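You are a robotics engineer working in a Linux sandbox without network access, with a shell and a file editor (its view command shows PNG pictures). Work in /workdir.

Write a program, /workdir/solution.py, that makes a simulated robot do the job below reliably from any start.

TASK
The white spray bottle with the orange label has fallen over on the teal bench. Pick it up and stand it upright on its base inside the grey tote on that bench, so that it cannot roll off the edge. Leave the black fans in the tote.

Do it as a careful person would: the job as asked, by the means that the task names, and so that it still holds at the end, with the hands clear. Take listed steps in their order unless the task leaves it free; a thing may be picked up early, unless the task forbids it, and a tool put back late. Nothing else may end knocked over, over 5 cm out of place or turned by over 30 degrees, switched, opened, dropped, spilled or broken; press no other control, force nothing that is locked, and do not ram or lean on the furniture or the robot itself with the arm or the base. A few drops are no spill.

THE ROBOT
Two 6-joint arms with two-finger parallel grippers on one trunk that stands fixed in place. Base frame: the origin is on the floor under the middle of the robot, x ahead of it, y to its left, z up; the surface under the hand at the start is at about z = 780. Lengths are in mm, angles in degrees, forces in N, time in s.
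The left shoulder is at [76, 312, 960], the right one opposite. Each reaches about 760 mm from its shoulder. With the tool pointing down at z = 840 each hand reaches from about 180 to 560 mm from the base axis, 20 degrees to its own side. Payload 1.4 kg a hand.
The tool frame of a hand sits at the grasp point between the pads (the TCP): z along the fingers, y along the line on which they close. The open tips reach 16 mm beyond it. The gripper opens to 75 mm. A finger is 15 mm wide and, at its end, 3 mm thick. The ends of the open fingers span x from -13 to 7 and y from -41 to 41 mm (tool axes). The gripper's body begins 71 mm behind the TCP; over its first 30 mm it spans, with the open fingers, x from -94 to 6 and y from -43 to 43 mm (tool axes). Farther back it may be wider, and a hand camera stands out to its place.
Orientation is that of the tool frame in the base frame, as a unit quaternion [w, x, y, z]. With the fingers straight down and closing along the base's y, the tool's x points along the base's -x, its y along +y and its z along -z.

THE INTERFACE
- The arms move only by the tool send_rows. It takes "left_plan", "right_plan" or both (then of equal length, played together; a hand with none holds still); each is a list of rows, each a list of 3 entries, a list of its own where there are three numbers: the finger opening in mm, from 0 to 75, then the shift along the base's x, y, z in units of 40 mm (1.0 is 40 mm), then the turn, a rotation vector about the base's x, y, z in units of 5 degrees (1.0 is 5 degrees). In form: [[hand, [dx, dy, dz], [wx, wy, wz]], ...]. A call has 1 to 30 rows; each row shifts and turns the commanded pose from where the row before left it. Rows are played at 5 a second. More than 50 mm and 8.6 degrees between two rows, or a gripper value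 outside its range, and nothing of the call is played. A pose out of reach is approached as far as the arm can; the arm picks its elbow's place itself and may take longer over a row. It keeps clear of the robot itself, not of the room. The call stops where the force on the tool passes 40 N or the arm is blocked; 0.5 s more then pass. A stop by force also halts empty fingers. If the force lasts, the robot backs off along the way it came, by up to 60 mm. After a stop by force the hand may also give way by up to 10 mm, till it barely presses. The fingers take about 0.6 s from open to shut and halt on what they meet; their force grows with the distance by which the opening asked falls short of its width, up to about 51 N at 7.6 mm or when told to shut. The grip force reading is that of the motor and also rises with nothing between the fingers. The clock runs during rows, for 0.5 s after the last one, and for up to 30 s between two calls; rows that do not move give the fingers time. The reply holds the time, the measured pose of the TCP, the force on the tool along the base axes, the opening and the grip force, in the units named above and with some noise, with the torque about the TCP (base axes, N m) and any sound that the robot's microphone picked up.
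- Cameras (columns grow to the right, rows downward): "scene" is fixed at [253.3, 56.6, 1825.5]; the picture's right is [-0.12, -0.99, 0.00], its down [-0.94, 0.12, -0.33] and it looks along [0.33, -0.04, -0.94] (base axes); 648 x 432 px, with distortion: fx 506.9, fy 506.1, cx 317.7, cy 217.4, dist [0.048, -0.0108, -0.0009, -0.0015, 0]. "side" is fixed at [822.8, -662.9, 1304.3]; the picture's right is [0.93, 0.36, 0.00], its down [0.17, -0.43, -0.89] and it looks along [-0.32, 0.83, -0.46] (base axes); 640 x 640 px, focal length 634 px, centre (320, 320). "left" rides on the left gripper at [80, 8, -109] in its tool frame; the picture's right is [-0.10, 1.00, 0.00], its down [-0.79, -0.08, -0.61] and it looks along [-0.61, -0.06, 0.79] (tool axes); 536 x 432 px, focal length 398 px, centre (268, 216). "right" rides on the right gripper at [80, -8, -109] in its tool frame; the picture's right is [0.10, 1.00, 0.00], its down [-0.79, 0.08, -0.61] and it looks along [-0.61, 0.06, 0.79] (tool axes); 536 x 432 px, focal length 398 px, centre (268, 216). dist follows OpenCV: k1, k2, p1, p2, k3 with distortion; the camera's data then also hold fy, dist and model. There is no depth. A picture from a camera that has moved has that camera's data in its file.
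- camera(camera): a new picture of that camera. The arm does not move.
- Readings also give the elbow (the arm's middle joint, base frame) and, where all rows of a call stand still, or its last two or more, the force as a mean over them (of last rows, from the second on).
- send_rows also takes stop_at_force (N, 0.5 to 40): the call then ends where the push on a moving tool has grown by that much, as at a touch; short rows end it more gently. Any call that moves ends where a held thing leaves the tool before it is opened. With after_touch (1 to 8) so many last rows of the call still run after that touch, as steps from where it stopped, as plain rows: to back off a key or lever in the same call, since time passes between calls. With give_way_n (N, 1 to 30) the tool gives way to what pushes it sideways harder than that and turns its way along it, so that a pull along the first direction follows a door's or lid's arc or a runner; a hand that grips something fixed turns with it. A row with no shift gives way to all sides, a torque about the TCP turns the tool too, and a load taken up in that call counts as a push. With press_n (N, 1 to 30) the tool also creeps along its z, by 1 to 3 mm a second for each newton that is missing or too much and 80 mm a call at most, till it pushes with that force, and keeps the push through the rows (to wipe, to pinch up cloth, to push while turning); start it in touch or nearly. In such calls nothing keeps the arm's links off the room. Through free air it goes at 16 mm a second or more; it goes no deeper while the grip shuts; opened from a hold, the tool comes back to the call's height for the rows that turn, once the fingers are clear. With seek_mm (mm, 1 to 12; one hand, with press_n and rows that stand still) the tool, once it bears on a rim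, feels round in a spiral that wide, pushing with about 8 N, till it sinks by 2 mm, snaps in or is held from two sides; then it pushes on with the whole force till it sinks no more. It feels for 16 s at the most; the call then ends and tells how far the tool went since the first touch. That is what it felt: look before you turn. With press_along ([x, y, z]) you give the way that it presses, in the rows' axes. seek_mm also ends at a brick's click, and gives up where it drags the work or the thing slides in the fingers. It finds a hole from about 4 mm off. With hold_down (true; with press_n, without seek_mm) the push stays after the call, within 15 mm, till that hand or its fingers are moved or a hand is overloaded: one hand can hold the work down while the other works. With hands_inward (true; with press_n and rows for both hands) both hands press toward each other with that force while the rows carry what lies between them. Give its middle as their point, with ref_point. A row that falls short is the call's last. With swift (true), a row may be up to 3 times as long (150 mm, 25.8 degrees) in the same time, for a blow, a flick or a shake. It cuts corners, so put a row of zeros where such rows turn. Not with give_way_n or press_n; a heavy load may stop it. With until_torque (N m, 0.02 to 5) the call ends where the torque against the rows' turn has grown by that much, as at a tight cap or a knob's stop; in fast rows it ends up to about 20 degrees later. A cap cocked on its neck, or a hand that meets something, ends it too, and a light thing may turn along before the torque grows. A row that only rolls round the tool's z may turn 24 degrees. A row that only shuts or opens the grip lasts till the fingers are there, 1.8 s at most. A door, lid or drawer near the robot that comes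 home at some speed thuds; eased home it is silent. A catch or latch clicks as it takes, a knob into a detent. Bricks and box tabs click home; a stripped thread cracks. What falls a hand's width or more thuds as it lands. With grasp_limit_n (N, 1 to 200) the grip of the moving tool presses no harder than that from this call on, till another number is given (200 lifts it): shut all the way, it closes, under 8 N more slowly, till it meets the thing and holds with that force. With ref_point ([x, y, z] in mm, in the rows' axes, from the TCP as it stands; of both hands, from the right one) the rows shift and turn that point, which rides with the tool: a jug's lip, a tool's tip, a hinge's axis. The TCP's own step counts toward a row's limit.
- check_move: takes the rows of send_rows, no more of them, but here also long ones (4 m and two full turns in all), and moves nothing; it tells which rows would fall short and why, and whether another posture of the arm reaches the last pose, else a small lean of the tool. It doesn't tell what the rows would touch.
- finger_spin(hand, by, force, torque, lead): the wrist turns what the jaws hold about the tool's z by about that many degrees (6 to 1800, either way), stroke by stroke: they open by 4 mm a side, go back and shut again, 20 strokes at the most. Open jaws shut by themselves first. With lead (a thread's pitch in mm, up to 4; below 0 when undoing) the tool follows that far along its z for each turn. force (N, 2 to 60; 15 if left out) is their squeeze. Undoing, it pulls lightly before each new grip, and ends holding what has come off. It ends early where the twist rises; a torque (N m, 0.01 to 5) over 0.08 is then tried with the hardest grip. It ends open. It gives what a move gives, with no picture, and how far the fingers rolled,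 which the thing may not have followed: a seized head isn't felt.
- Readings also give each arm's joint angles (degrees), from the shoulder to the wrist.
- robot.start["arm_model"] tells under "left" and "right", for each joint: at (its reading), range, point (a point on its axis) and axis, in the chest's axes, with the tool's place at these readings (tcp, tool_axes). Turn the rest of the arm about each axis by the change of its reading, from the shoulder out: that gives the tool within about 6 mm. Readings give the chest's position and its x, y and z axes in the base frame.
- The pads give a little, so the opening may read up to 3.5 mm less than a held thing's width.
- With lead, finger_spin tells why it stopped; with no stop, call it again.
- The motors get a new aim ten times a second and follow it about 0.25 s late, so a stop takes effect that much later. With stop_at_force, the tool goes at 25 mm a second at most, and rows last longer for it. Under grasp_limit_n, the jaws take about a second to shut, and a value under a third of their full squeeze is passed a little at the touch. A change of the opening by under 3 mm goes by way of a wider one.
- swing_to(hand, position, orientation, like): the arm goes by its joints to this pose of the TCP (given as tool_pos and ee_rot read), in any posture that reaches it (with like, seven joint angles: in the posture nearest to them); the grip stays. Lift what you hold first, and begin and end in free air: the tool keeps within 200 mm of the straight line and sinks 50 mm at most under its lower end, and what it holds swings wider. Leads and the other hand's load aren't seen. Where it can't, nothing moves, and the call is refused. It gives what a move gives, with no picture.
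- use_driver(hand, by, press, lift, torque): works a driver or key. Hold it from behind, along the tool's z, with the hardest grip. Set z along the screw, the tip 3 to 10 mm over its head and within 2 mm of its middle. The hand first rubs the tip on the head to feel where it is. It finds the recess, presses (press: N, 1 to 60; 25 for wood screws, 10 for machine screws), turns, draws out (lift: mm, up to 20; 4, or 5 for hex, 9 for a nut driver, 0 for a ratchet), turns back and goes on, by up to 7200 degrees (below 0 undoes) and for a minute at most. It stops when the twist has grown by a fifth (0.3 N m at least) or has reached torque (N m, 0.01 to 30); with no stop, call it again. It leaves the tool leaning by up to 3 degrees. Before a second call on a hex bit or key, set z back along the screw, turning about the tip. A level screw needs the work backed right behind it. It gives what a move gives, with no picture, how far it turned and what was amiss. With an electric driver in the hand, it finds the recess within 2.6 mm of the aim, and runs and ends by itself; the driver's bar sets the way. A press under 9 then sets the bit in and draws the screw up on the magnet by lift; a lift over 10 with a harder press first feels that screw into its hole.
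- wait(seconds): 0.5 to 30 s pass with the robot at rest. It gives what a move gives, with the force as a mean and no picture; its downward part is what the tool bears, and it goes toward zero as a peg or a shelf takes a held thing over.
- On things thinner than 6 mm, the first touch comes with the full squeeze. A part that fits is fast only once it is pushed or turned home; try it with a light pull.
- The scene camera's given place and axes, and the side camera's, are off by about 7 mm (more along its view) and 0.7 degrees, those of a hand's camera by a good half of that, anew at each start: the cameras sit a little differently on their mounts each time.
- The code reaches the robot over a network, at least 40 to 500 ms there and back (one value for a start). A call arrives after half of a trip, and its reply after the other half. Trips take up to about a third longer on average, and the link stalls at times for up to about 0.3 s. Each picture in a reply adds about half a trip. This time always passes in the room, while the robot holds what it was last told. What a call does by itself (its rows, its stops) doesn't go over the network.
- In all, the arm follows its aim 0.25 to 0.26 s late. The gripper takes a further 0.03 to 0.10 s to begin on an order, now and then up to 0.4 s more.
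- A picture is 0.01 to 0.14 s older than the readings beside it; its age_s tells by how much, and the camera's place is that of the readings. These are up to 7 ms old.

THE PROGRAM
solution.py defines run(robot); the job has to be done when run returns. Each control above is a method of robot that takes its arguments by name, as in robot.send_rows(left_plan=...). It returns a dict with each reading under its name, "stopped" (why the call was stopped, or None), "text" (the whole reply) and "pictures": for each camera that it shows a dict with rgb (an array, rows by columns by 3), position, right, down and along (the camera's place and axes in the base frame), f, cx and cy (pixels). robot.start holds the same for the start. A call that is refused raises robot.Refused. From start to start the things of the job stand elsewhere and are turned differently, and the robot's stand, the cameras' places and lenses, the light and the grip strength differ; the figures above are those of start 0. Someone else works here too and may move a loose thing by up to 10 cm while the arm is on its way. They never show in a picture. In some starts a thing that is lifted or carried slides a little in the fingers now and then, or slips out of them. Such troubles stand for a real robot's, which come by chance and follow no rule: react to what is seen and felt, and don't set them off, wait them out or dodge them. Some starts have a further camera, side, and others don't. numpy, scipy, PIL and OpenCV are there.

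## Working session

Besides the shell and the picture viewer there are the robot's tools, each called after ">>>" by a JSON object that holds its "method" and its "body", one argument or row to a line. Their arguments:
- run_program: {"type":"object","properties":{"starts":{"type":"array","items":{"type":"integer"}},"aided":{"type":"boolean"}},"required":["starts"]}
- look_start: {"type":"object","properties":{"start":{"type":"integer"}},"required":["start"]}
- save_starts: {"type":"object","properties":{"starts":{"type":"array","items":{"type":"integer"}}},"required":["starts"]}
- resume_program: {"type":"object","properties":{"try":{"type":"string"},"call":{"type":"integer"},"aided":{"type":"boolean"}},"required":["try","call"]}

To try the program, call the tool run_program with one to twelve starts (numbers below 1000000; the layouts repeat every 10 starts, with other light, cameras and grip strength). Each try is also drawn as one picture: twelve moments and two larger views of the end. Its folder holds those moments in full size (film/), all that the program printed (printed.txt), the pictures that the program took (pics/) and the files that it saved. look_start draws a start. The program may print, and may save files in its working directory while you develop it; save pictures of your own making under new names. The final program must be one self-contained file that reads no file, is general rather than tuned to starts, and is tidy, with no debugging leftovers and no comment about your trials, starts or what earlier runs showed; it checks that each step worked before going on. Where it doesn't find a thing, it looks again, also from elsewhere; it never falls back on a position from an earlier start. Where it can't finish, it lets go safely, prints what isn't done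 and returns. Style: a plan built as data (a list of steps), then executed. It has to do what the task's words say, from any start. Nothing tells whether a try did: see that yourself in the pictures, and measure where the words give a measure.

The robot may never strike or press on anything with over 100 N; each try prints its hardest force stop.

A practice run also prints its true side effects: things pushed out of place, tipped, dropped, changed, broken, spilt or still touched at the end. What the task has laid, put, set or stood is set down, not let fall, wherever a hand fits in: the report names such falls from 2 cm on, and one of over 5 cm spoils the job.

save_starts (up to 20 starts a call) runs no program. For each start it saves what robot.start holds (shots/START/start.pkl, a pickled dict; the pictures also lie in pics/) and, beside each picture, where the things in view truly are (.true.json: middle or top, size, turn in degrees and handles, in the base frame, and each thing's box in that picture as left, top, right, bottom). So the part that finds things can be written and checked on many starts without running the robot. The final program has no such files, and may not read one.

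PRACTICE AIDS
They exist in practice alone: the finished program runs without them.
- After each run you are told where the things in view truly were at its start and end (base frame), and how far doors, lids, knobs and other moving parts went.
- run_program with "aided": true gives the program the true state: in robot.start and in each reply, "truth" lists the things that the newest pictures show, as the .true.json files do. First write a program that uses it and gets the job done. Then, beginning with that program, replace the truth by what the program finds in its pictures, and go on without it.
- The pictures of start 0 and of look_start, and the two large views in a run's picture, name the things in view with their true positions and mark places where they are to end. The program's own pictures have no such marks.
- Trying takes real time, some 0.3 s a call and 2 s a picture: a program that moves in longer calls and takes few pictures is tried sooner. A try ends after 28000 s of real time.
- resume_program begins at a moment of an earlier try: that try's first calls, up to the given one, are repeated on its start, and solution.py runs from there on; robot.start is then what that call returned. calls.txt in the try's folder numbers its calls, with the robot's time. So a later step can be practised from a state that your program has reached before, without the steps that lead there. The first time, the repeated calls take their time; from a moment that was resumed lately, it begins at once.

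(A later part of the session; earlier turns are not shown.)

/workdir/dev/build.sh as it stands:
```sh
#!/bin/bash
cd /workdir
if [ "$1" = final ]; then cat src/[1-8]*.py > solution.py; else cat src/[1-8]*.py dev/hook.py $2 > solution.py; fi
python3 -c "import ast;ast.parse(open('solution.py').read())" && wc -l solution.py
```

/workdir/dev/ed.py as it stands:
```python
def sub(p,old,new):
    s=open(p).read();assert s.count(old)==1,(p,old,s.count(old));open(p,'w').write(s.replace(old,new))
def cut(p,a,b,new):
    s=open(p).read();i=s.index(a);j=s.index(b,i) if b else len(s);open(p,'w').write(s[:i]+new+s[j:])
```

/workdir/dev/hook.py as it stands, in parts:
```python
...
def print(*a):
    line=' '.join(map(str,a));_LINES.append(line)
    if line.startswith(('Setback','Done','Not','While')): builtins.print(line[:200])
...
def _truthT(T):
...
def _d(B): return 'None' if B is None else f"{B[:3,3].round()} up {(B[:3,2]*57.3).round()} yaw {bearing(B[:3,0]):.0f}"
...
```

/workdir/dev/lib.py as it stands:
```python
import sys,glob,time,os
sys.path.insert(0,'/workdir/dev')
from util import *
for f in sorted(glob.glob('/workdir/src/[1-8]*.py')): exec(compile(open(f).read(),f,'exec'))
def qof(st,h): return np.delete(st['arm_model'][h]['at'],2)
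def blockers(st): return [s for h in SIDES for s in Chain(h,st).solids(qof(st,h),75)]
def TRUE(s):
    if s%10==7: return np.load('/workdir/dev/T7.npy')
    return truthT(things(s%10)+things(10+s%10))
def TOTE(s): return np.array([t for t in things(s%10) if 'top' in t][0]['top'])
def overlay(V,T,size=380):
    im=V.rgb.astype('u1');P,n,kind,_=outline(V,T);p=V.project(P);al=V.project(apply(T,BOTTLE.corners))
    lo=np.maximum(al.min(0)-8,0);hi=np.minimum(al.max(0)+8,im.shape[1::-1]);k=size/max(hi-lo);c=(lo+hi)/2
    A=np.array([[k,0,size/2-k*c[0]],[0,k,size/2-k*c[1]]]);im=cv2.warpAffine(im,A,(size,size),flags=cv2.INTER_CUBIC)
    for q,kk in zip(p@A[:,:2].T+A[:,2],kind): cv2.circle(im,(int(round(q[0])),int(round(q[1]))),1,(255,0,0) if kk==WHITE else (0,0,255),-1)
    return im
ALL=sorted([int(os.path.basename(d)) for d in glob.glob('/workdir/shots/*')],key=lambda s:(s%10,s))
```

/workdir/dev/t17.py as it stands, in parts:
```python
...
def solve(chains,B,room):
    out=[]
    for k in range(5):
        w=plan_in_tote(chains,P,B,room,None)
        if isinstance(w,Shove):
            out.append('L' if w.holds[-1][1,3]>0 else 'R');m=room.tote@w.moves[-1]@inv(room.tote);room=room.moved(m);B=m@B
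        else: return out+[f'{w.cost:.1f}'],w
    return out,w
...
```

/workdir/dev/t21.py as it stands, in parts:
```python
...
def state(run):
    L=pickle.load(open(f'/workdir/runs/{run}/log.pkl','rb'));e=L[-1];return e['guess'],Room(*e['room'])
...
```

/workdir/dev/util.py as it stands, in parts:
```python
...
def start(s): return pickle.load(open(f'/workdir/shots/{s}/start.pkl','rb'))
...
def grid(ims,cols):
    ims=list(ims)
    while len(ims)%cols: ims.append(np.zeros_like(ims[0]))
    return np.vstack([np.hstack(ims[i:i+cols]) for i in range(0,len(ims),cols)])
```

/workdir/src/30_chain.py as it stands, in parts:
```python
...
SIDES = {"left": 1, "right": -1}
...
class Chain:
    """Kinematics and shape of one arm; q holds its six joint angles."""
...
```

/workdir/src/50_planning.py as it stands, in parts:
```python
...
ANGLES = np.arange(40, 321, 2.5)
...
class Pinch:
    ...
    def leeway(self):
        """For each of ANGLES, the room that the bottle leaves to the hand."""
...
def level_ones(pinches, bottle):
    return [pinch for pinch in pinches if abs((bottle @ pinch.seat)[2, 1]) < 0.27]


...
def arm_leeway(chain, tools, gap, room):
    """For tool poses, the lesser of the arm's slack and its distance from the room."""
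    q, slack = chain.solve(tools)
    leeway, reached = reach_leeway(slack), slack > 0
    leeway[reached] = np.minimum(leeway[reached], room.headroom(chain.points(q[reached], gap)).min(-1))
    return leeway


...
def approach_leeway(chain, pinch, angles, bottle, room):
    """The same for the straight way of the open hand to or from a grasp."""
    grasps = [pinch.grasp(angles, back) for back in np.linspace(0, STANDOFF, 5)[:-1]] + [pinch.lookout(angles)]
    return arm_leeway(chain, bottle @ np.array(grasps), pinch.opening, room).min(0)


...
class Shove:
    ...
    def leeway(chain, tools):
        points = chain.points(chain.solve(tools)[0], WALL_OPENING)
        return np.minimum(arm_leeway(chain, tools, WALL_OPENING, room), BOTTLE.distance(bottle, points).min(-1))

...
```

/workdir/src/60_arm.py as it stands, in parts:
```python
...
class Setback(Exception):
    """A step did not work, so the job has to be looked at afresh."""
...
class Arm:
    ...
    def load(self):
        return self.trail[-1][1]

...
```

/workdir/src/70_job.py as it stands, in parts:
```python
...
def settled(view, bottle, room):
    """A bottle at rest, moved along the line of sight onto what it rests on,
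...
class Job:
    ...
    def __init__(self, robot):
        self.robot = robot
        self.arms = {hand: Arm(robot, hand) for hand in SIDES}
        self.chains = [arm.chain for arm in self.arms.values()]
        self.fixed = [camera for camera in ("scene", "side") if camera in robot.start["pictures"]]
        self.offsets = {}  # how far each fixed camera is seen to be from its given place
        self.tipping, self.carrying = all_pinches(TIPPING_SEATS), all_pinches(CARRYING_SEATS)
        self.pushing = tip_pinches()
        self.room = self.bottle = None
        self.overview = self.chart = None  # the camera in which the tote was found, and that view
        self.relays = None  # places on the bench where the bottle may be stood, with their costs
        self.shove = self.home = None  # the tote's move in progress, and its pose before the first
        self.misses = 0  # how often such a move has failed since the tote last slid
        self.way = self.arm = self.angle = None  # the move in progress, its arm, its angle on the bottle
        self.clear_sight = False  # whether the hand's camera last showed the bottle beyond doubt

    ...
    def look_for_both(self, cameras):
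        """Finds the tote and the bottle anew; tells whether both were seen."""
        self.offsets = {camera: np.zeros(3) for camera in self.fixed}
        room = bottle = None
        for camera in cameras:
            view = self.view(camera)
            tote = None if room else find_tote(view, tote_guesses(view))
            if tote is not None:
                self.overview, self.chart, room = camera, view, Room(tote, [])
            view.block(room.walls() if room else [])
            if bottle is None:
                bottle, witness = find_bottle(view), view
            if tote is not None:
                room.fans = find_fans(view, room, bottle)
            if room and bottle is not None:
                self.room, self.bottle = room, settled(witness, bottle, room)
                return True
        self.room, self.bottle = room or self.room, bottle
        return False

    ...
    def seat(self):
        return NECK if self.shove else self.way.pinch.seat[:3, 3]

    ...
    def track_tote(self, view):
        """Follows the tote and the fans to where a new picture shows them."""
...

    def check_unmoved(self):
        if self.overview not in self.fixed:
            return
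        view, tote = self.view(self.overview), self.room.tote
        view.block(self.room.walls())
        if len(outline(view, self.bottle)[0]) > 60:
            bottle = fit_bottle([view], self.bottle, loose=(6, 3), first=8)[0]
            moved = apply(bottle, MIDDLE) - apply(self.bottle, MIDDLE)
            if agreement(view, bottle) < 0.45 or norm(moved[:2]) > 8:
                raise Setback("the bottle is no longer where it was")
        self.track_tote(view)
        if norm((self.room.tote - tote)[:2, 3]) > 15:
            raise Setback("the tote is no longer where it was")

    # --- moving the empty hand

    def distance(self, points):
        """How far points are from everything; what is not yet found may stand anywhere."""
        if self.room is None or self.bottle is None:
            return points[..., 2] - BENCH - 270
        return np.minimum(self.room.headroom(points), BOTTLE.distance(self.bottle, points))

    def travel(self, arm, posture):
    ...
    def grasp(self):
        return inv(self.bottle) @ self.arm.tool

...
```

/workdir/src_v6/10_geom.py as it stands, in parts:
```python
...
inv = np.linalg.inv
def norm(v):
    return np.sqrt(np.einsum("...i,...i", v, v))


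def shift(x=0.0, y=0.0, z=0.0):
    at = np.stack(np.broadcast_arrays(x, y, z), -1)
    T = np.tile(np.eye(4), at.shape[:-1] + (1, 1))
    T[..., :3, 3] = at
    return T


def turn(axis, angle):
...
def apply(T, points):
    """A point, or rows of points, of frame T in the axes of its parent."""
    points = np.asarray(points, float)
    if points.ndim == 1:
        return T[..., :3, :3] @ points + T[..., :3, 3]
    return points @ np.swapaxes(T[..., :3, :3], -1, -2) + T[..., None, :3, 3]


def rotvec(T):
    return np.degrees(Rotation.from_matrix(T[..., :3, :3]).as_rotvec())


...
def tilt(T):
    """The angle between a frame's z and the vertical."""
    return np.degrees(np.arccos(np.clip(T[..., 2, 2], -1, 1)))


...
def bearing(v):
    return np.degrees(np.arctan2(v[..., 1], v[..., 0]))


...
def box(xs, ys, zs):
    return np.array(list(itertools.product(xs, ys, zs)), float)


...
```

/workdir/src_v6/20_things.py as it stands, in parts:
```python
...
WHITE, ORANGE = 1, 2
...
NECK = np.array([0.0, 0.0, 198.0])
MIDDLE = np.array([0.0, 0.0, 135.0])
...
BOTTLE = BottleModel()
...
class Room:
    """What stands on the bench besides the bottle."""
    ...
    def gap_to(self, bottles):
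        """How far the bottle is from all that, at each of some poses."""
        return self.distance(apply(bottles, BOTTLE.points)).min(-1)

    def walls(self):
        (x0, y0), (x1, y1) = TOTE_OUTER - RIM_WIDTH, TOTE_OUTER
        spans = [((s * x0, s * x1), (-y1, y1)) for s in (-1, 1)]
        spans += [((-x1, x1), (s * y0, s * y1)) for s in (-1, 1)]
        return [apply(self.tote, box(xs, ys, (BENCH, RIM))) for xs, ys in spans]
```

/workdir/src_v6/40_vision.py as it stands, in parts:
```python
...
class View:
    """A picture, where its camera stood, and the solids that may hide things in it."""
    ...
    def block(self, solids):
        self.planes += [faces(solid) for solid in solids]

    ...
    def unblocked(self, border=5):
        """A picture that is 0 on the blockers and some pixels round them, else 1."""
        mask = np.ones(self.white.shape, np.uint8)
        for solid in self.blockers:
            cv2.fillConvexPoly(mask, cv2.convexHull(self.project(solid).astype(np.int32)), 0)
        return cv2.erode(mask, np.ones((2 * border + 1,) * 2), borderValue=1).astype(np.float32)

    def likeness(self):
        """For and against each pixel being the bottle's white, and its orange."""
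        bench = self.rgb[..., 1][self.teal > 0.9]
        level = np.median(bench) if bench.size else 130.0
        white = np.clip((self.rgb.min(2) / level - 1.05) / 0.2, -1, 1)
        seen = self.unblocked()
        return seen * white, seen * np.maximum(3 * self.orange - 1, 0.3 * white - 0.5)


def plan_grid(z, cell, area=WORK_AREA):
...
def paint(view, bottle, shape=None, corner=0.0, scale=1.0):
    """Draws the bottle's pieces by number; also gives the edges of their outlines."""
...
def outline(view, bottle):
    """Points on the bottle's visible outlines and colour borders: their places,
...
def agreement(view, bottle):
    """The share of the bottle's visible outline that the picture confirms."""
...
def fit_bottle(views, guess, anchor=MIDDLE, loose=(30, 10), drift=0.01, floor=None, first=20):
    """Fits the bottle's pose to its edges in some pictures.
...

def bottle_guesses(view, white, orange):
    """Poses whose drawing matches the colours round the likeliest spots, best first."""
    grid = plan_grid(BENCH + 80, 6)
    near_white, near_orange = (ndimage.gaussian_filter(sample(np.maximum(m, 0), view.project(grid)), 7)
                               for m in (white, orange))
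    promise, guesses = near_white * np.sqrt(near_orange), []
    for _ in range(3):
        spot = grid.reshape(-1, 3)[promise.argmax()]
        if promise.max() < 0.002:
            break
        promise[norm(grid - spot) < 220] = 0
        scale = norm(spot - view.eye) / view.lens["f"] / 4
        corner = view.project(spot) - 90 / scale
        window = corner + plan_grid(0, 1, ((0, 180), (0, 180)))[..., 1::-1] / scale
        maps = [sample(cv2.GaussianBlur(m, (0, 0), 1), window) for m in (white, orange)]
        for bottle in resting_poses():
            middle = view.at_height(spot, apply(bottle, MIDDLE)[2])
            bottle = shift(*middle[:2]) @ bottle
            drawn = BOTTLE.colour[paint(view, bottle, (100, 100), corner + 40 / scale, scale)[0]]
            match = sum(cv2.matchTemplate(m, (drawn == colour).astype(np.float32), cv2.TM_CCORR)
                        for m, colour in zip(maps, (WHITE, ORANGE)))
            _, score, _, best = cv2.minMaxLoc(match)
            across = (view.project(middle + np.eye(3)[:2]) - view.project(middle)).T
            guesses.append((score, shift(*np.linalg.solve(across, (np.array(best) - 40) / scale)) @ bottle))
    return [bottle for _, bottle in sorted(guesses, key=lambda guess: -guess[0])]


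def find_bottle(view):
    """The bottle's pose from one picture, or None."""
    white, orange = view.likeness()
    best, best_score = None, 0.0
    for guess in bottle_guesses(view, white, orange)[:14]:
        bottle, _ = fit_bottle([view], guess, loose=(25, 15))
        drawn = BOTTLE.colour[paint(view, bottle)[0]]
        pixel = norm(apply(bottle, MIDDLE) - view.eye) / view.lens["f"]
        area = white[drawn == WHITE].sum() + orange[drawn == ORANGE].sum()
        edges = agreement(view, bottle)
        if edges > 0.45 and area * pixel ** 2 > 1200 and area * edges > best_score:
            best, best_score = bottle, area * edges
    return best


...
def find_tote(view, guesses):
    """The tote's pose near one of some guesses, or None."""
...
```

```bash
cd /workdir/dev; cat > mkset.py <<'E'
from lib import *
import pickle,shutil
exec(open('hook.py').read().split('def _truthT')[1].split('def _d(')[0].join(['def _truthT','']))
os.makedirs('/workdir/dev/set',exist_ok=True);n=0
for f in sorted(glob.glob('/workdir/runs/*/log.pkl')):
    try: L=pickle.load(open(f,'rb'))
    except Exception as e: continue
    last={}
    for i,e in enumerate(L):
        if e.get('step') not in('survey',) or e['camera'] not in('scene','side') or not e.get('truth'): continue
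        b=[t for t in e['truth'] if t['name']=='spray bottle'];t=[t for t in e['truth'] if 'top' in t]
        if not b or not t: continue
        c=np.array(b[0]['centre']);key=e['camera']
        if key in last and norm(last[key]-c)<3: continue
        last[key]=c
        pickle.dump(dict(picture=e['picture'],blockers=e['blockers'],centre=c,turn=b[0].get('turn'),T=_truthT(e['truth']),tote=t[0],room=e['room'],camera=key),open(f'/workdir/dev/set/{f.split("/")[3]}_{i}.pkl','wb'));n+=1
print(n,t[0],b[0])
E
python3 mkset.py; ls set | wc -l; du -sh set
```

```text
440 {'name': 'grey fan tote 3', 'top': [780.0, 153.0, 784.0], 'size': [268.0, 368.0], 'yaw': 0.0} {'name': 'spray bottle', 'centre': [726.0, 172.0, 919.0], 'size': [111.0, 58.0, 270.0], 'yaw': 120.0, 'tilt': 0, 'foot_top_z': [784.0, 1054.0]}
440
357M	set
```

```bash
cd /workdir/dev; cat > t26.py <<'E'
from lib import *
import pickle
from multiprocessing import Pool
def load(f):
    e=pickle.load(open(f,'rb'));v=View(e['picture'],np.eye(4),e['blockers'])
    tote=find_tote(v,[shift(*e['tote']['top'][:2])@turn(Z,e['tote']['yaw'])])
    if tote is None: tote=shift(*e['tote']['top'][:2])@turn(Z,e['tote']['yaw'])
    v.block(Room(tote,[]).walls());return e,v,Room(tote,[])
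def job(f):
    e,v,room=load(f);t=time.time();B=find_bottle(v);t=time.time()-t
    if B is None: return f,e['camera'],None,e['centre'],t
    white,orange=v.likeness();d=BOTTLE.colour[paint(v,B)[0]];px=norm(apply(B,MIDDLE)-v.eye)/v.lens['f']
    S=settled(v,B,room);T=e['T']
    rot=norm(rotvec(S@inv(T))) if T is not None and T.ndim==2 else np.nan
    return f,e['camera'],(norm(apply(S,[-3.5,0,135])-e['centre']),rot,agreement(v,B),(white[d==WHITE].sum()+orange[d==ORANGE].sum())*px**2,tilt(S)),e['centre'],t
if __name__=='__main__':
    fs=sorted(glob.glob('set/*.pkl'))[::int(sys.argv[2])]
    with Pool(2) as p: R=p.map(job,fs,4)
    pickle.dump(R,open(sys.argv[1],'wb'))
    for r in R:
        if r[2] is None or r[2][0]>35 or r[2][1]>12 or r[2][2]<0.55 or r[2][3]<2000: print(r[0][4:-4],r[1],None if r[2] is None else np.round(r[2],2).tolist(),r[3])
    print(len(R),'time',np.mean([r[4] for r in R]))
E
OMP_NUM_THREADS=1 python3 t26.py old.pkl 1
```

```text
Still running in the background as job /tmp/bash_jobs.1000/7ad6687d396d (pid 11116).
```

```bash
cat /tmp/bash_jobs.1000/7ad6687d396d/stdout /tmp/bash_jobs.1000/7ad6687d396d/stderr; cd /workdir/dev; python3 - <<'E'
import pickle,numpy as np
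R=pickle.load(open('old.pkl','rb'))
for cam in('scene','side'):
    A=np.array([r[2] for r in R if r[1]==cam and r[2]]);print(cam,len(A),'edges pct',np.percentile(A[:,2],[0,2,10,50]).round(2),'area',np.percentile(A[:,3],[0,2,10,50]).round())
E
```

```text
026_start65_19 scene [6.41, nan, 0.84, 1336.69, 0.0] [474.  -5. 915.]
026_start65_40 scene [5.82, nan, 0.88, 1655.35, 0.0] [ 719. -161.  919.]
033_start117_18 scene None [491. 138. 919.]
033_start117_23 scene [11.97, 1.02, 0.77, 1279.22, 0.0] [597. 181. 919.]
033_start85_35 scene [15.69, nan, 0.92, 1465.23, 0.0] [ 714. -148.  919.]
038_start135_18 scene [13.71, 0.35, 0.89, 1860.4, 0.0] [478. 137. 915.]
038_start135_38 scene [7.08, nan, 0.68, 1420.71, 0.0] [ 716. -146.  919.]
039_start177_16 scene None [512. 150. 919.]
045_start411_12 scene None [468.  19. 915.]
048_start411_39 scene [18.39, 1.0, 0.64, 1521.54, 0.0] [409. 187. 915.]
048_start411_48 scene [19.04, 1.42, 0.75, 1906.97, 0.0] [405. 181. 915.]
050_start411_21 scene None [413. 217. 915.]
050_start411_28 scene [18.86, 1.42, 0.69, 1665.45, 0.0] [402. 197. 915.]
050_start411_35 scene [18.58, 1.2, 0.72, 1643.52, 0.0] [378. 180. 915.]
050_start411_42 scene None [371. 175. 915.]
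440 time 8.53707176772031
scene 433 edges pct [0.59 0.66 0.72 0.88] area [1279. 1890. 3365. 5917.]
side 2 edges pct [0.75 0.75 0.77 0.85] area [2601. 2607. 2633. 2763.]
```

```bash
cd /workdir; cp -r src src_v7; python3 - <<'E'
exec(open('dev/ed.py').read())
p='src/40_vision.py'
sub(p,'''        """For and against each pixel being the bottle's white, and its orange."""
        bench = self.rgb[..., 1][self.teal > 0.9]
        level = np.median(bench) if bench.size else 130.0
        white = np.clip((self.rgb.min(2) / level - 1.05) / 0.2, -1, 1)
        seen = self.unblocked()
''','''        """For and against each pixel being the bottle's white, and its orange.
        A grey as light as the bench may be white in the shade, so it counts neither way."""
        bench = self.rgb[..., 1][self.teal > 0.9]
        light = self.rgb.min(2) / (np.median(bench) if bench.size else 130.0)
        shaded = np.clip((light - 0.8) / 0.2, -1, 0) - self.teal
        white = np.clip(np.maximum((light - 1.05) / 0.2, shaded), -1, 1)
        seen = self.unblocked()
''')
sub(p,'''    """Poses whose drawing matches the colours round the likeliest spots, best first."""''','''    """For each of the likeliest spots, the poses whose drawing best matches the colours round it."""''')
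sub(p,'''    promise, guesses = near_white * np.sqrt(near_orange), []
    for _ in range(3):
        spot = grid.reshape(-1, 3)[promise.argmax()]
''','''    promise = near_white * np.sqrt(near_orange)
    for count in (14, 8, 8):
        spot, guesses = grid.reshape(-1, 3)[promise.argmax()], []
''')
sub(p,'''    return [bottle for _, bottle in sorted(guesses, key=lambda guess: -guess[0])]
''','''        yield from (bottle for _, bottle in sorted(guesses, key=lambda guess: -guess[0])[:count])
''')
sub(p,'bottle_guesses(view, white, orange)[:14]:','bottle_guesses(view, white, orange):')
E
cd dev; cat > t27.py <<'E'
from t26 import *
def neg(f):
    e,v,room=load(f);c=e['centre']
    v=View(e['picture'],np.eye(4),e['blockers']+[c+box(*[(-170,170)]*2,(-135,135))]);v.block(room.walls())
    white,orange=v.likeness();best=(0,0,None)
    for g in bottle_guesses(v,white,orange):
        b,_=fit_bottle([v],g,loose=(25,15));d=BOTTLE.colour[paint(v,b)[0]];px=norm(apply(b,MIDDLE)-v.eye)/v.lens['f']
        a=(white[d==WHITE].sum()+orange[d==ORANGE].sum())*px**2;ed=agreement(v,b)
        if a>1200 and ed>best[0]: best=(ed,a,b[:3,3].round())
    return f,best
if __name__=='__main__':
    O=pickle.load(open('old.pkl','rb'))
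    fs=[r[0] for r in O if r[2] is None or r[2][3]<2600]
    with Pool(2) as p:
        R=p.map(job,fs,2)
        for r in R: print(r[0][4:-4],r[1],None if r[2] is None else np.round(r[2],2).tolist(),r[3],round(r[4]))
        for r in p.map(neg,[r[0] for r in O[::16]]): print('neg',r[0][4:-4],r[1])
E
OMP_NUM_THREADS=1 python3 t27.py
```

```text
021_start7_18 scene [31.9, 0.92, 0.97, 3593.72, 0.0] [512. 145. 919.] 7
026_start65_0 scene [5.8, 0.2, 0.91, 3391.95, 0.0] [612. 150. 915.] 6
026_start65_19 scene [6.56, nan, 0.85, 2666.63, 0.0] [474.  -5. 915.] 6
026_start65_40 scene [5.74, nan, 0.89, 3269.99, 0.0] [ 719. -161.  919.] 6
033_start117_18 scene [13.79, 0.94, 0.73, 3221.08, 0.0] [491. 138. 919.] 7
033_start117_23 scene [11.98, 1.0, 0.76, 3624.82, 0.0] [597. 181. 919.] 7
033_start82_25 scene [6.4, nan, 0.81, 3107.52, 0.0] [676. 108. 919.] 7
033_start83_18 scene [23.28, nan, 0.8, 3556.18, 0.0] [660.  12. 919.] 7
033_start85_35 scene [15.69, nan, 0.92, 3841.41, 0.0] [ 714. -148.  919.] 7
038_start135_18 scene [13.71, 0.35, 0.91, 4393.4, 0.0] [478. 137. 915.] 7
038_start135_38 scene [7.09, nan, 0.7, 3033.3, 0.0] [ 716. -146.  919.] 7
039_start177_16 scene [5.04, 0.55, 0.85, 2612.73, 0.0] [512. 150. 919.] 7
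039_start177_21 scene [5.78, 0.48, 0.86, 3041.02, 0.0] [630. 184. 919.] 7
040_start227_20 scene [16.16, 0.81, 0.89, 3614.41, 0.0] [494. 147. 919.] 7
041_start155_16 scene [13.0, nan, 0.75, 3273.22, 0.0] [714.  23. 919.] 7
045_start411_12 scene [14.66, nan, 0.78, 3989.38, 0.0] [468.  19. 915.] 7
048_start411_32 scene [19.41, 0.69, 0.81, 4878.56, 0.0] [427. 209. 915.] 8
048_start411_39 scene [18.35, 0.97, 0.64, 3690.6, 0.0] [409. 187. 915.] 7
048_start411_48 scene [19.04, 1.42, 0.75, 3770.79, 0.0] [405. 181. 915.] 7
050_start411_21 scene [19.74, 0.54, 0.88, 6115.63, 0.0] [413. 217. 915.] 8
050_start411_28 scene [18.93, 1.5, 0.68, 3595.32, 0.0] [402. 197. 915.] 7
050_start411_35 scene [18.58, 1.2, 0.72, 3577.19, 0.0] [378. 180. 915.] 8
050_start411_42 scene [19.12, 0.78, 0.68, 3553.97, 0.0] [371. 175. 915.] 7
neg 021_start37_0 (0, 0, None)
neg 022_start27_29 (0, 0, None)
neg 023_start52_41 (0, 0, None)
neg 023_start57_18 (0, 0, None)
neg 026_start64_30 (0, 0, None)
neg 026_start74_10 (0, 0, None)
neg 027_start77_19 (0, 0, None)
neg 033_start82_25 (0, 0, None)
neg 033_start87_21 (0, 0, None)
neg 038_start121_0 (0, 0, None)
neg 038_start126_0 (0, 0, None)
neg 038_start136_25 (0, 0, None)
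neg 039_start147_5 (0, 0, None)
neg 039_start187_16 (0, 0, None)
neg 039_start87_36 (0, 0, None)
neg 040_start247_19 (0, 0, None)
neg 040_start87_0 (0, 0, None)
neg 041_start154_9 (0, 0, None)
neg 041_start166_10 (0, 0, None)
neg 044_start401_60 (0, 0, None)
neg 044_start410_0 (0, 0, None)
neg 045_start411_24 (0, 0, None)
neg 046_start401_32 (0, 0, None)
neg 046_start437_19 (0, 0, None)
neg 047_start125_48 (0, 0, None)
neg 047_start411_14 (0, 0, None)
neg 048_start411_39 (0, 0, None)
neg 050_start411_42 (0, 0, None)
```

```bash
cd /workdir; python3 - <<'E'
exec(open('dev/ed.py').read())
p='src/70_job.py'
sub(p,'''        self.relays = None''','''        self.witness = None  # the camera in which the bottle was found
        self.alarms = 0  # how often one of the two has seemed to be moved
        self.relays = None''')
sub(p,'''                bottle, witness = find_bottle(view), view
''','''                bottle, sighting, self.witness = find_bottle(view), view, camera
''')
sub(p,'settled(witness, bottle, room)','settled(sighting, bottle, room)')
cut(p,'    def check_unmoved(self):','    # --- moving the empty hand','''    def check_still(self, thing, change):
        """A change of over 1 raises an alarm. Each next one takes more, lest a poor view hold the job up."""
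        if change > 1 + self.alarms:
            self.alarms += 1
            raise Setback(f"the {thing} is no longer where it was")

    def check_unmoved(self):
        if self.overview not in self.fixed:
            return
        view, tote = self.view(self.overview), self.room.tote
        view.block(self.room.walls())
        if self.witness == self.overview and len(outline(view, self.bottle)[0]) > 60:
            bottle = fit_bottle([view], self.bottle, loose=(6, 3), first=8)[0]
            moved = apply(bottle, MIDDLE) - apply(self.bottle, MIDDLE)
            self.check_still("bottle", max(norm(moved[:2]) / 8, 0.45 / max(agreement(view, bottle), 0.1)))
        self.track_tote(view)
        self.check_still("tote", norm((self.room.tote - tote)[:2, 3]) / 15)

''')
E
sed -n '/def check_still/,/def distance/p' src/70_job.py; dev/build.sh dev; tail -3 runs/050_start411/calls.txt; grep -n "camera" runs/050_start411/calls.txt | sed -n 40,60p
```

```text
    def check_still(self, thing, change):
        """A change of over 1 raises an alarm. Each next one takes more, lest a poor view hold the job up."""
        if change > 1 + self.alarms:
            self.alarms += 1
            raise Setback(f"the {thing} is no longer where it was")

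    def check_unmoved(self):
        if self.overview not in self.fixed:
            return
        view, tote = self.view(self.overview), self.room.tote
        view.block(self.room.walls())
        if self.witness == self.overview and len(outline(view, self.bottle)[0]) > 60:
            bottle = fit_bottle([view], self.bottle, loose=(6, 3), first=8)[0]
            moved = apply(bottle, MIDDLE) - apply(self.bottle, MIDDLE)
            self.check_still("bottle", max(norm(moved[:2]) / 8, 0.45 / max(agreement(view, bottle), 0.1)))
        self.track_tote(view)
        self.check_still("tote", norm((self.room.tote - tote)[:2, 3]) / 15)

    # --- moving the empty hand

    def distance(self, points):
1879 solution.py
339 1749.8 s send_rows
340 1749.9 s camera
341 1758.0 s camera
94:94 330.1 s camera
98:98 358.0 s camera
99:99 358.7 s camera
101:101 362.2 s camera
103:103 364.8 s camera
105:105 367.1 s camera
114:114 399.0 s camera
117:117 419.5 s camera
118:118 420.1 s camera
120:120 423.8 s camera
122:122 426.2 s camera
125:125 429.2 s camera
127:127 431.8 s camera
135:135 458.3 s camera
138:138 498.9 s camera
139:139 499.7 s camera
141:141 503.4 s camera
143:143 505.9 s camera
145:145 507.6 s camera
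147:147 510.1 s camera
154:154 531.5 s camera
```

```bash
cd /workdir; cat > dev/x_blind.py <<'E'

_find=find_bottle
def find_bottle(v): return None if v.rgb.shape[1]==648 else _find(v)
E
dev/build.sh dev dev/x_blind.py; grep -l "NO SIDE" runs/04*/printed.txt | tr '\n' ' '
```

```text
1882 solution.py
runs/045_start411/printed.txt runs/048_start411/printed.txt runs/049_start86/printed.txt 
```

>>> {"method": "run_program", "body": {
  "starts": [411,86,402,403,405,420,427,404],
  "aided": true
}}

```text
start 411: the program ran to its end; ended at 160 s after 26 calls; force stops 0; side effects: none; picture: runs/052_start411/film.png
truly, at the start (base frame, mm): spray bottle middle [340.0, 204.0, 833.0], turned -78.0 degrees; grey fan tote 3 top [730.0, 43.0, 784.0], turned 0.0 degrees; spare fan middle [787.0, 45.0, 793.0], turned 45.0 degrees; spray bottle trigger middle [249.0, 207.0, 799.0], turned to -0.0 degrees (shut 0.0, open 20.0)
truly, at the end (base frame, mm): spray bottle middle [331.0, 151.0, 807.0], turned -92.0 degrees; grey fan tote 3 top [730.0, 43.0, 784.0], turned 0.0 degrees; spare fan middle [787.0, 45.0, 793.0], turned 45.0 degrees
truly, parts that move: spray bottle trigger turns from 0 (shut) to 20 (open) degrees: -0 at the start, -0 to -0 on the way, -0 at the end
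Setback: the move was stopped in row 13 (left hand): the held thing left the tool; the commanded pose is now the measured one
Setback: no arm has a clear way for the next move
Setback: no arm has a clear way for the next move
Setback: no arm has a clear way for the next move
Not done: the bottle was not seen to stand upright in the tote.

start 86: the program ran to its end; ended at 282 s after 84 calls; force stops 0; side effects: none; picture: runs/052_start86/film.png
truly, at the start (base frame, mm): spray bottle middle [397.0, 199.0, 833.0], turned -77.0 degrees; grey fan tote 3 top [780.0, 153.0, 784.0], turned 0.0 degrees; spare fan middle [837.0, 155.0, 793.0], turned 45.0 degrees; spray bottle trigger middle [305.0, 202.0, 799.0], turned to -0.0 degrees (shut 0.0, open 20.0)
truly, at the end (base frame, mm): spray bottle middle [705.0, 157.0, 919.0], turned -59.0 degrees; grey fan tote 3 top [780.0, 153.0, 784.0], turned 0.0 degrees; spare fan middle [837.0, 155.0, 793.0], turned 45.0 degrees
truly, parts that move: spray bottle trigger turns from 0 (shut) to 20 (open) degrees: -0 at the start, -0 to -0 on the way, -0 at the end
Setback: the move was stopped in row 30 (left hand): the held thing left the tool; the commanded pose is now the measured one
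Done: the bottle stands upright in the tote.

start 402: the program ran to its end; ended at 121 s after 39 calls; force stops 0; side effects: none; picture: runs/052_start402/film.png
truly, at the start (base frame, mm): spray bottle middle [512.0, 150.0, 915.0], turned 0.0 degrees; grey fan tote 3 top [745.0, 50.0, 784.0], turned 0.0 degrees; spare fan middle [802.0, 52.0, 793.0], turned 45.0 degrees; spray bottle trigger middle [476.0, 150.0, 1005.0], turned to -0.0 degrees (shut 0.0, open 20.0)
truly, at the end (base frame, mm): spray bottle middle [693.0, 148.0, 919.0], turned -60.0 degrees; grey fan tote 3 top [745.0, 50.0, 784.0], turned 0.0 degrees; spare fan middle [802.0, 52.0, 793.0], turned 45.0 degrees
truly, parts that move: spray bottle trigger turns from 0 (shut) to 20 (open) degrees: -0 at the start, -0 to -0 on the way, -0 at the end
Done: the bottle stands upright in the tote.

start 403: the program ran to its end; ended at 221 s after 47 calls; force stops 0; side effects: none; picture: runs/052_start403/film.png
truly, at the start (base frame, mm): spray bottle middle [562.0, 200.0, 915.0], turned 0.0 degrees; grey fan tote 3 top [730.0, -56.0, 784.0], turned 0.0 degrees; spare fan middle [787.0, -54.0, 793.0], turned 45.0 degrees; spray bottle trigger middle [526.0, 200.0, 1005.0], turned to -0.0 degrees (shut 0.0, open 20.0); grey fan tote 3 middle [730.0, -56.0, 840.0], turned 90.0 degrees; spare fan middle [801.0, -179.0, 793.0], turned 26.0 degrees
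truly, at the end (base frame, mm): spray bottle middle [665.0, 28.0, 919.0], turned -74.0 degrees; grey fan tote 3 top [730.0, -56.0, 784.0], turned 0.0 degrees; spare fan middle [787.0, -54.0, 793.0], turned 45.0 degrees
truly, parts that move: spray bottle trigger turns from 0 (shut) to 20 (open) degrees: -0 at the start, -0 to -0 on the way, -0 at the end
Done: the bottle stands upright in the tote.

start 405: the program ran to its end; ended at 148 s after 38 calls; force stops 0; side effects: none; picture: runs/052_start405/film.png
truly, at the start (base frame, mm): spray bottle middle [612.0, 150.0, 915.0], turned 0.0 degrees; grey fan tote 3 top [780.0, -114.0, 784.0], turned 0.0 degrees; spare fan middle [837.0, -112.0, 793.0], turned 45.0 degrees; spray bottle trigger middle [576.0, 150.0, 1005.0], turned to -0.0 degrees (shut 0.0, open 20.0)
truly, at the end (base frame, mm): spray bottle middle [710.0, 8.0, 919.0], turned 14.0 degrees; grey fan tote 3 top [780.0, -114.0, 784.0], turned 0.0 degrees; spare fan middle [837.0, -112.0, 793.0], turned 45.0 degrees
truly, parts that move: spray bottle trigger turns from 0 (shut) to 20 (open) degrees: -0 at the start, -0 to -0 on the way, -0 at the end
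Done: the bottle stands upright in the tote.

start 420: the program ran to its end; ended at 186 s after 51 calls; force stops 0; side effects: none; picture: runs/052_start420/film.png
truly, at the start (base frame, mm): spray bottle middle [512.0, 100.0, 915.0], turned 0.0 degrees; grey fan tote 3 top [763.0, 0.0, 784.0], turned 0.0 degrees; spare fan middle [820.0, 2.0, 793.0], turned 45.0 degrees; spray bottle trigger middle [476.0, 100.0, 1005.0], turned to -0.0 degrees (shut 0.0, open 20.0)
truly, at the end (base frame, mm): spray bottle middle [702.0, 106.0, 919.0], turned 30.0 degrees; grey fan tote 3 top [763.0, 0.0, 784.0], turned 0.0 degrees; spare fan middle [820.0, 2.0, 793.0], turned 45.0 degrees
truly, parts that move: spray bottle trigger turns from 0 (shut) to 20 (open) degrees: -0 at the start, -0 to -0 on the way, -0 at the end
Done: the bottle stands upright in the tote.

start 427: the program ran to its end; ended at 234 s after 70 calls; force stops 0; side effects: none; picture: runs/052_start427/film.png
truly, at the start (base frame, mm): spray bottle middle [754.0, 185.0, 868.0], turned -85.0 degrees; grey fan tote 3 top [708.0, 50.0, 784.0], turned 0.0 degrees; spare fan middle [765.0, 51.0, 793.0], turned 46.0 degrees
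truly, at the end (base frame, mm): spray bottle middle [624.0, 178.0, 919.0], turned -77.0 degrees; grey fan tote 3 top [730.0, 73.0, 784.0], turned 1.0 degrees; spare fan middle [796.0, 67.0, 793.0], turned 44.0 degrees; spray bottle trigger middle [616.0, 214.0, 1009.0], turned to -0.0 degrees (shut 0.0, open 20.0)
truly, parts that move: spray bottle trigger turns from 0 (shut) to 20 (open) degrees: -0 at the start, -0 to -0 on the way, -0 at the end
Done: the bottle stands upright in the tote.

start 404: the program ran to its end; ended at 182 s after 59 calls; force stops 0; side effects: none; picture: runs/052_start404/film.png
truly, at the start (base frame, mm): spray bottle middle [352.0, 197.0, 833.0], turned -77.0 degrees; grey fan tote 3 top [730.0, 264.0, 784.0], turned 0.0 degrees; spare fan middle [787.0, 266.0, 793.0], turned 45.0 degrees; spray bottle trigger middle [261.0, 200.0, 799.0], turned to -0.0 degrees (shut 0.0, open 20.0)
truly, at the end (base frame, mm): spray bottle middle [680.0, 216.0, 919.0], turned -59.0 degrees; grey fan tote 3 top [730.0, 264.0, 784.0], turned 0.0 degrees; spare fan middle [787.0, 266.0, 793.0], turned 45.0 degrees; spray bottle trigger middle [661.0, 247.0, 1009.0], turned to -0.0 degrees (shut 0.0, open 20.0)
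truly, parts that move: spray bottle trigger turns from 0 (shut) to 20 (open) degrees: -0 at the start, -0 to -0 on the way, -0 at the end
Done: the bottle stands upright in the tote.
```

```bash
cd /workdir; cut -c1-230 runs/052_start411/dev.txt | tail -22; cd dev; cat > t28.py <<'E'
from t21 import *
B,room=state(sys.argv[1]);lay=int(sys.argv[1][-1]);chains=[Chain(h,start(lay)) for h in SIDES]
print(apply(B,NECK).round(),bearing(B[:3,2]).round(),B[2,:3].round(2),'gaps',[round(float(room.gap_to(shift(*-B[:2,2]*d)@B))) for d in(0,12,24,60,100,140)])
print(job((B,room,lay)))
for ch in chains:
    for p in level_ones(F,B):
                tools=B@p.grasp(ANGLES);sl=ch.solve(tools)[1];a=arm_leeway(ch,tools,p.width,room);ap=approach_leeway(ch,p,ANGLES,B,room)
                ok=(sl>0)&(a>-10)&(p.leeway>-4)
                if ok.any(): print(ch.hand,round(float(bearing(p.seat[:3,0]))),[(int(ANGLES[i]),round(max(p.leeway[i],-99)),int(sl[i]),round(a[i]),round(max(ap[i],-99))) for i in np.flatnonzero(ok)[::2]])
E
OMP_NUM_THREADS=1 python3 t28.py 052_start411
```

```text
Step: close in on it
     move l t=71.7 n=3 w=0.0 at [214. 203. 889.] err [ 0.3  0.  -2.1] [-0.1  0.   0.3] dq [-0.2  0.2  0.3 -0.6 -0.1  0.1] gap 75.0
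     sight a=0.79 moved [ 0.2  0.6 -1.3] [ 0.  -0.4  0.1] tcp_b [ 49.7  -0.6 266.8] z_b [-56.5  -0.1  -9.5] | err head [4. 7. 0.] base [4. 8. 1.] rot [ 0.2 -0.2  0.2] true tilt 88.6
     move l t=74.3 n=3 w=0.0 at [220. 209. 840.] err [ 1.1 -0.1 -1. ] [-0.   0.2 -0.1] dq [-0.2  0.5 -0.2 -0.3 -0.2 -0.4] gap 75.0
     sight a=0.84 moved [ 0.2  0.1 -0.5] [ 0.   0.2 -0.1] tcp_b [  0.6  -0.3 257.7] z_b [-56.4  -0.1  -9.9] | err head [ 3.  7. -0.] base [ 3.  7. -2.] rot [ 0.3  0.4 -0.1] true tilt 88.6
     skew [-0.3  1.9  0.8] offs [[3.0, 4.0, -1.0], [3.0, 4.0, -1.0]] miss [ 0.9 -0.2 -0.5]
Step: pinch it lightly
     fingers (0, 20.0) gap 24.2 force 17.4 at [220. 208. 838.]
     sight a=0.86 moved [0.2 2.9 0.3] [-2.5  0.5 -0.2] tcp_b [ -0.9  -4.5 258.8] z_b [-56.3   1.8 -10.3] | err head [4. 7. 0.] base [ 3.  8. -5.] rot [-0.5  1.2  0.4] true tilt 89.0
Step: tip it up
     move l t=83.7 n=15 w=0.0 at [216. 213. 917.] err [-232.7   -3.3 -113.6] [ 8.2 29.7  5.9] dq [ 22.8 -18.1  26.7  28.3  10.   27.1] gap 3.8
Setback: the move was stopped in row 13 (left hand): the held thing left the tool; the commanded pose is now the measured one
     fingers (75.0,) gap 74.9 force 0.1 at [216. 213. 917.]
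     move l t=90.4 n=8 w=0.0 at [ 178.  203. 1021.] err [0.  0.9 1.1] [0.6 0.3 0.1] dq [-0.   0.5 -0.5  0.7  0.2  0. ] gap 74.9
     move l t=95.2 n=1 w=0.0 at [ 313.  476. 1150.] err [3.8 0.9 2.2] [-0.1 -0.1  0.1] dq [ 0.3  1.  -1.3  0.3  0.1  0.4] gap 74.9
   look True scene tote (array([716.,  53.]), 0.7, [[777.0, 52.0], [787.0, 170.0], [787.0, -67.0]]) bottle [467. 149. 811.] up [-57.   1.  -1.] yaw -91 | err head [1. 3. 2.] base [1. 6. 2.] rot [ 0.  -0.1  0.6] true tilt 90.6 60s
Setback: no arm has a clear way for the next move
   look True scene tote (array([716.,  53.]), 0.7, [[777.0, 52.0], [787.0, 170.0], [787.0, -67.0]]) bottle [467. 149. 811.] up [-57.   1.  -1.] yaw -91 | mid err [1. 5. 2.] 76s
Setback: no arm has a clear way for the next move
   look True scene tote (array([716.,  53.]), 0.7, [[777.0, 52.0], [787.0, 170.0], [787.0, -67.0]]) bottle [467. 149. 811.] up [-57.   1.  -1.] yaw -91 | mid err [1. 5. 2.] 69s
Setback: no arm has a clear way for the next move
Not done: the bottle was not seen to stand upright in the tote.
[269. 154. 808.] 179.0 [ 0.03  1.   -0.01] gaps [25, 36, 48, 36, -4, -4]
(inf, 'neck [269. 154. 808.] dir 179 flat True: NONE 5s')
left 75 [(255, 18, 44, -8, -8), (260, 17, 48, 1, 1), (265, 18, 46, 10, 10), (270, 15, 41, 15, 13)]
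left 90 [(255, 16, 34, -6, -6), (260, 16, 39, 4, 4), (265, 16, 43, 13, 13), (270, 16, 47, 19, 18), (275, 15, 47, 18, 18)]
right 75 [(257, 18, 51, -7, -7), (262, 17, 47, 2, 2), (267, 16, 43, 10, 10)]
right 90 [(255, 16, 24, -6, -99), (260, 16, 19, 4, -99), (265, 16, 12, 13, -99), (270, 16, 3, 7, -99)]
right -90 [(72, 16, 2, 6, -99), (77, 16, 5, 5, -99), (82, 15, 7, -2, -99), (87, 14, 9, -8, -99)]
```

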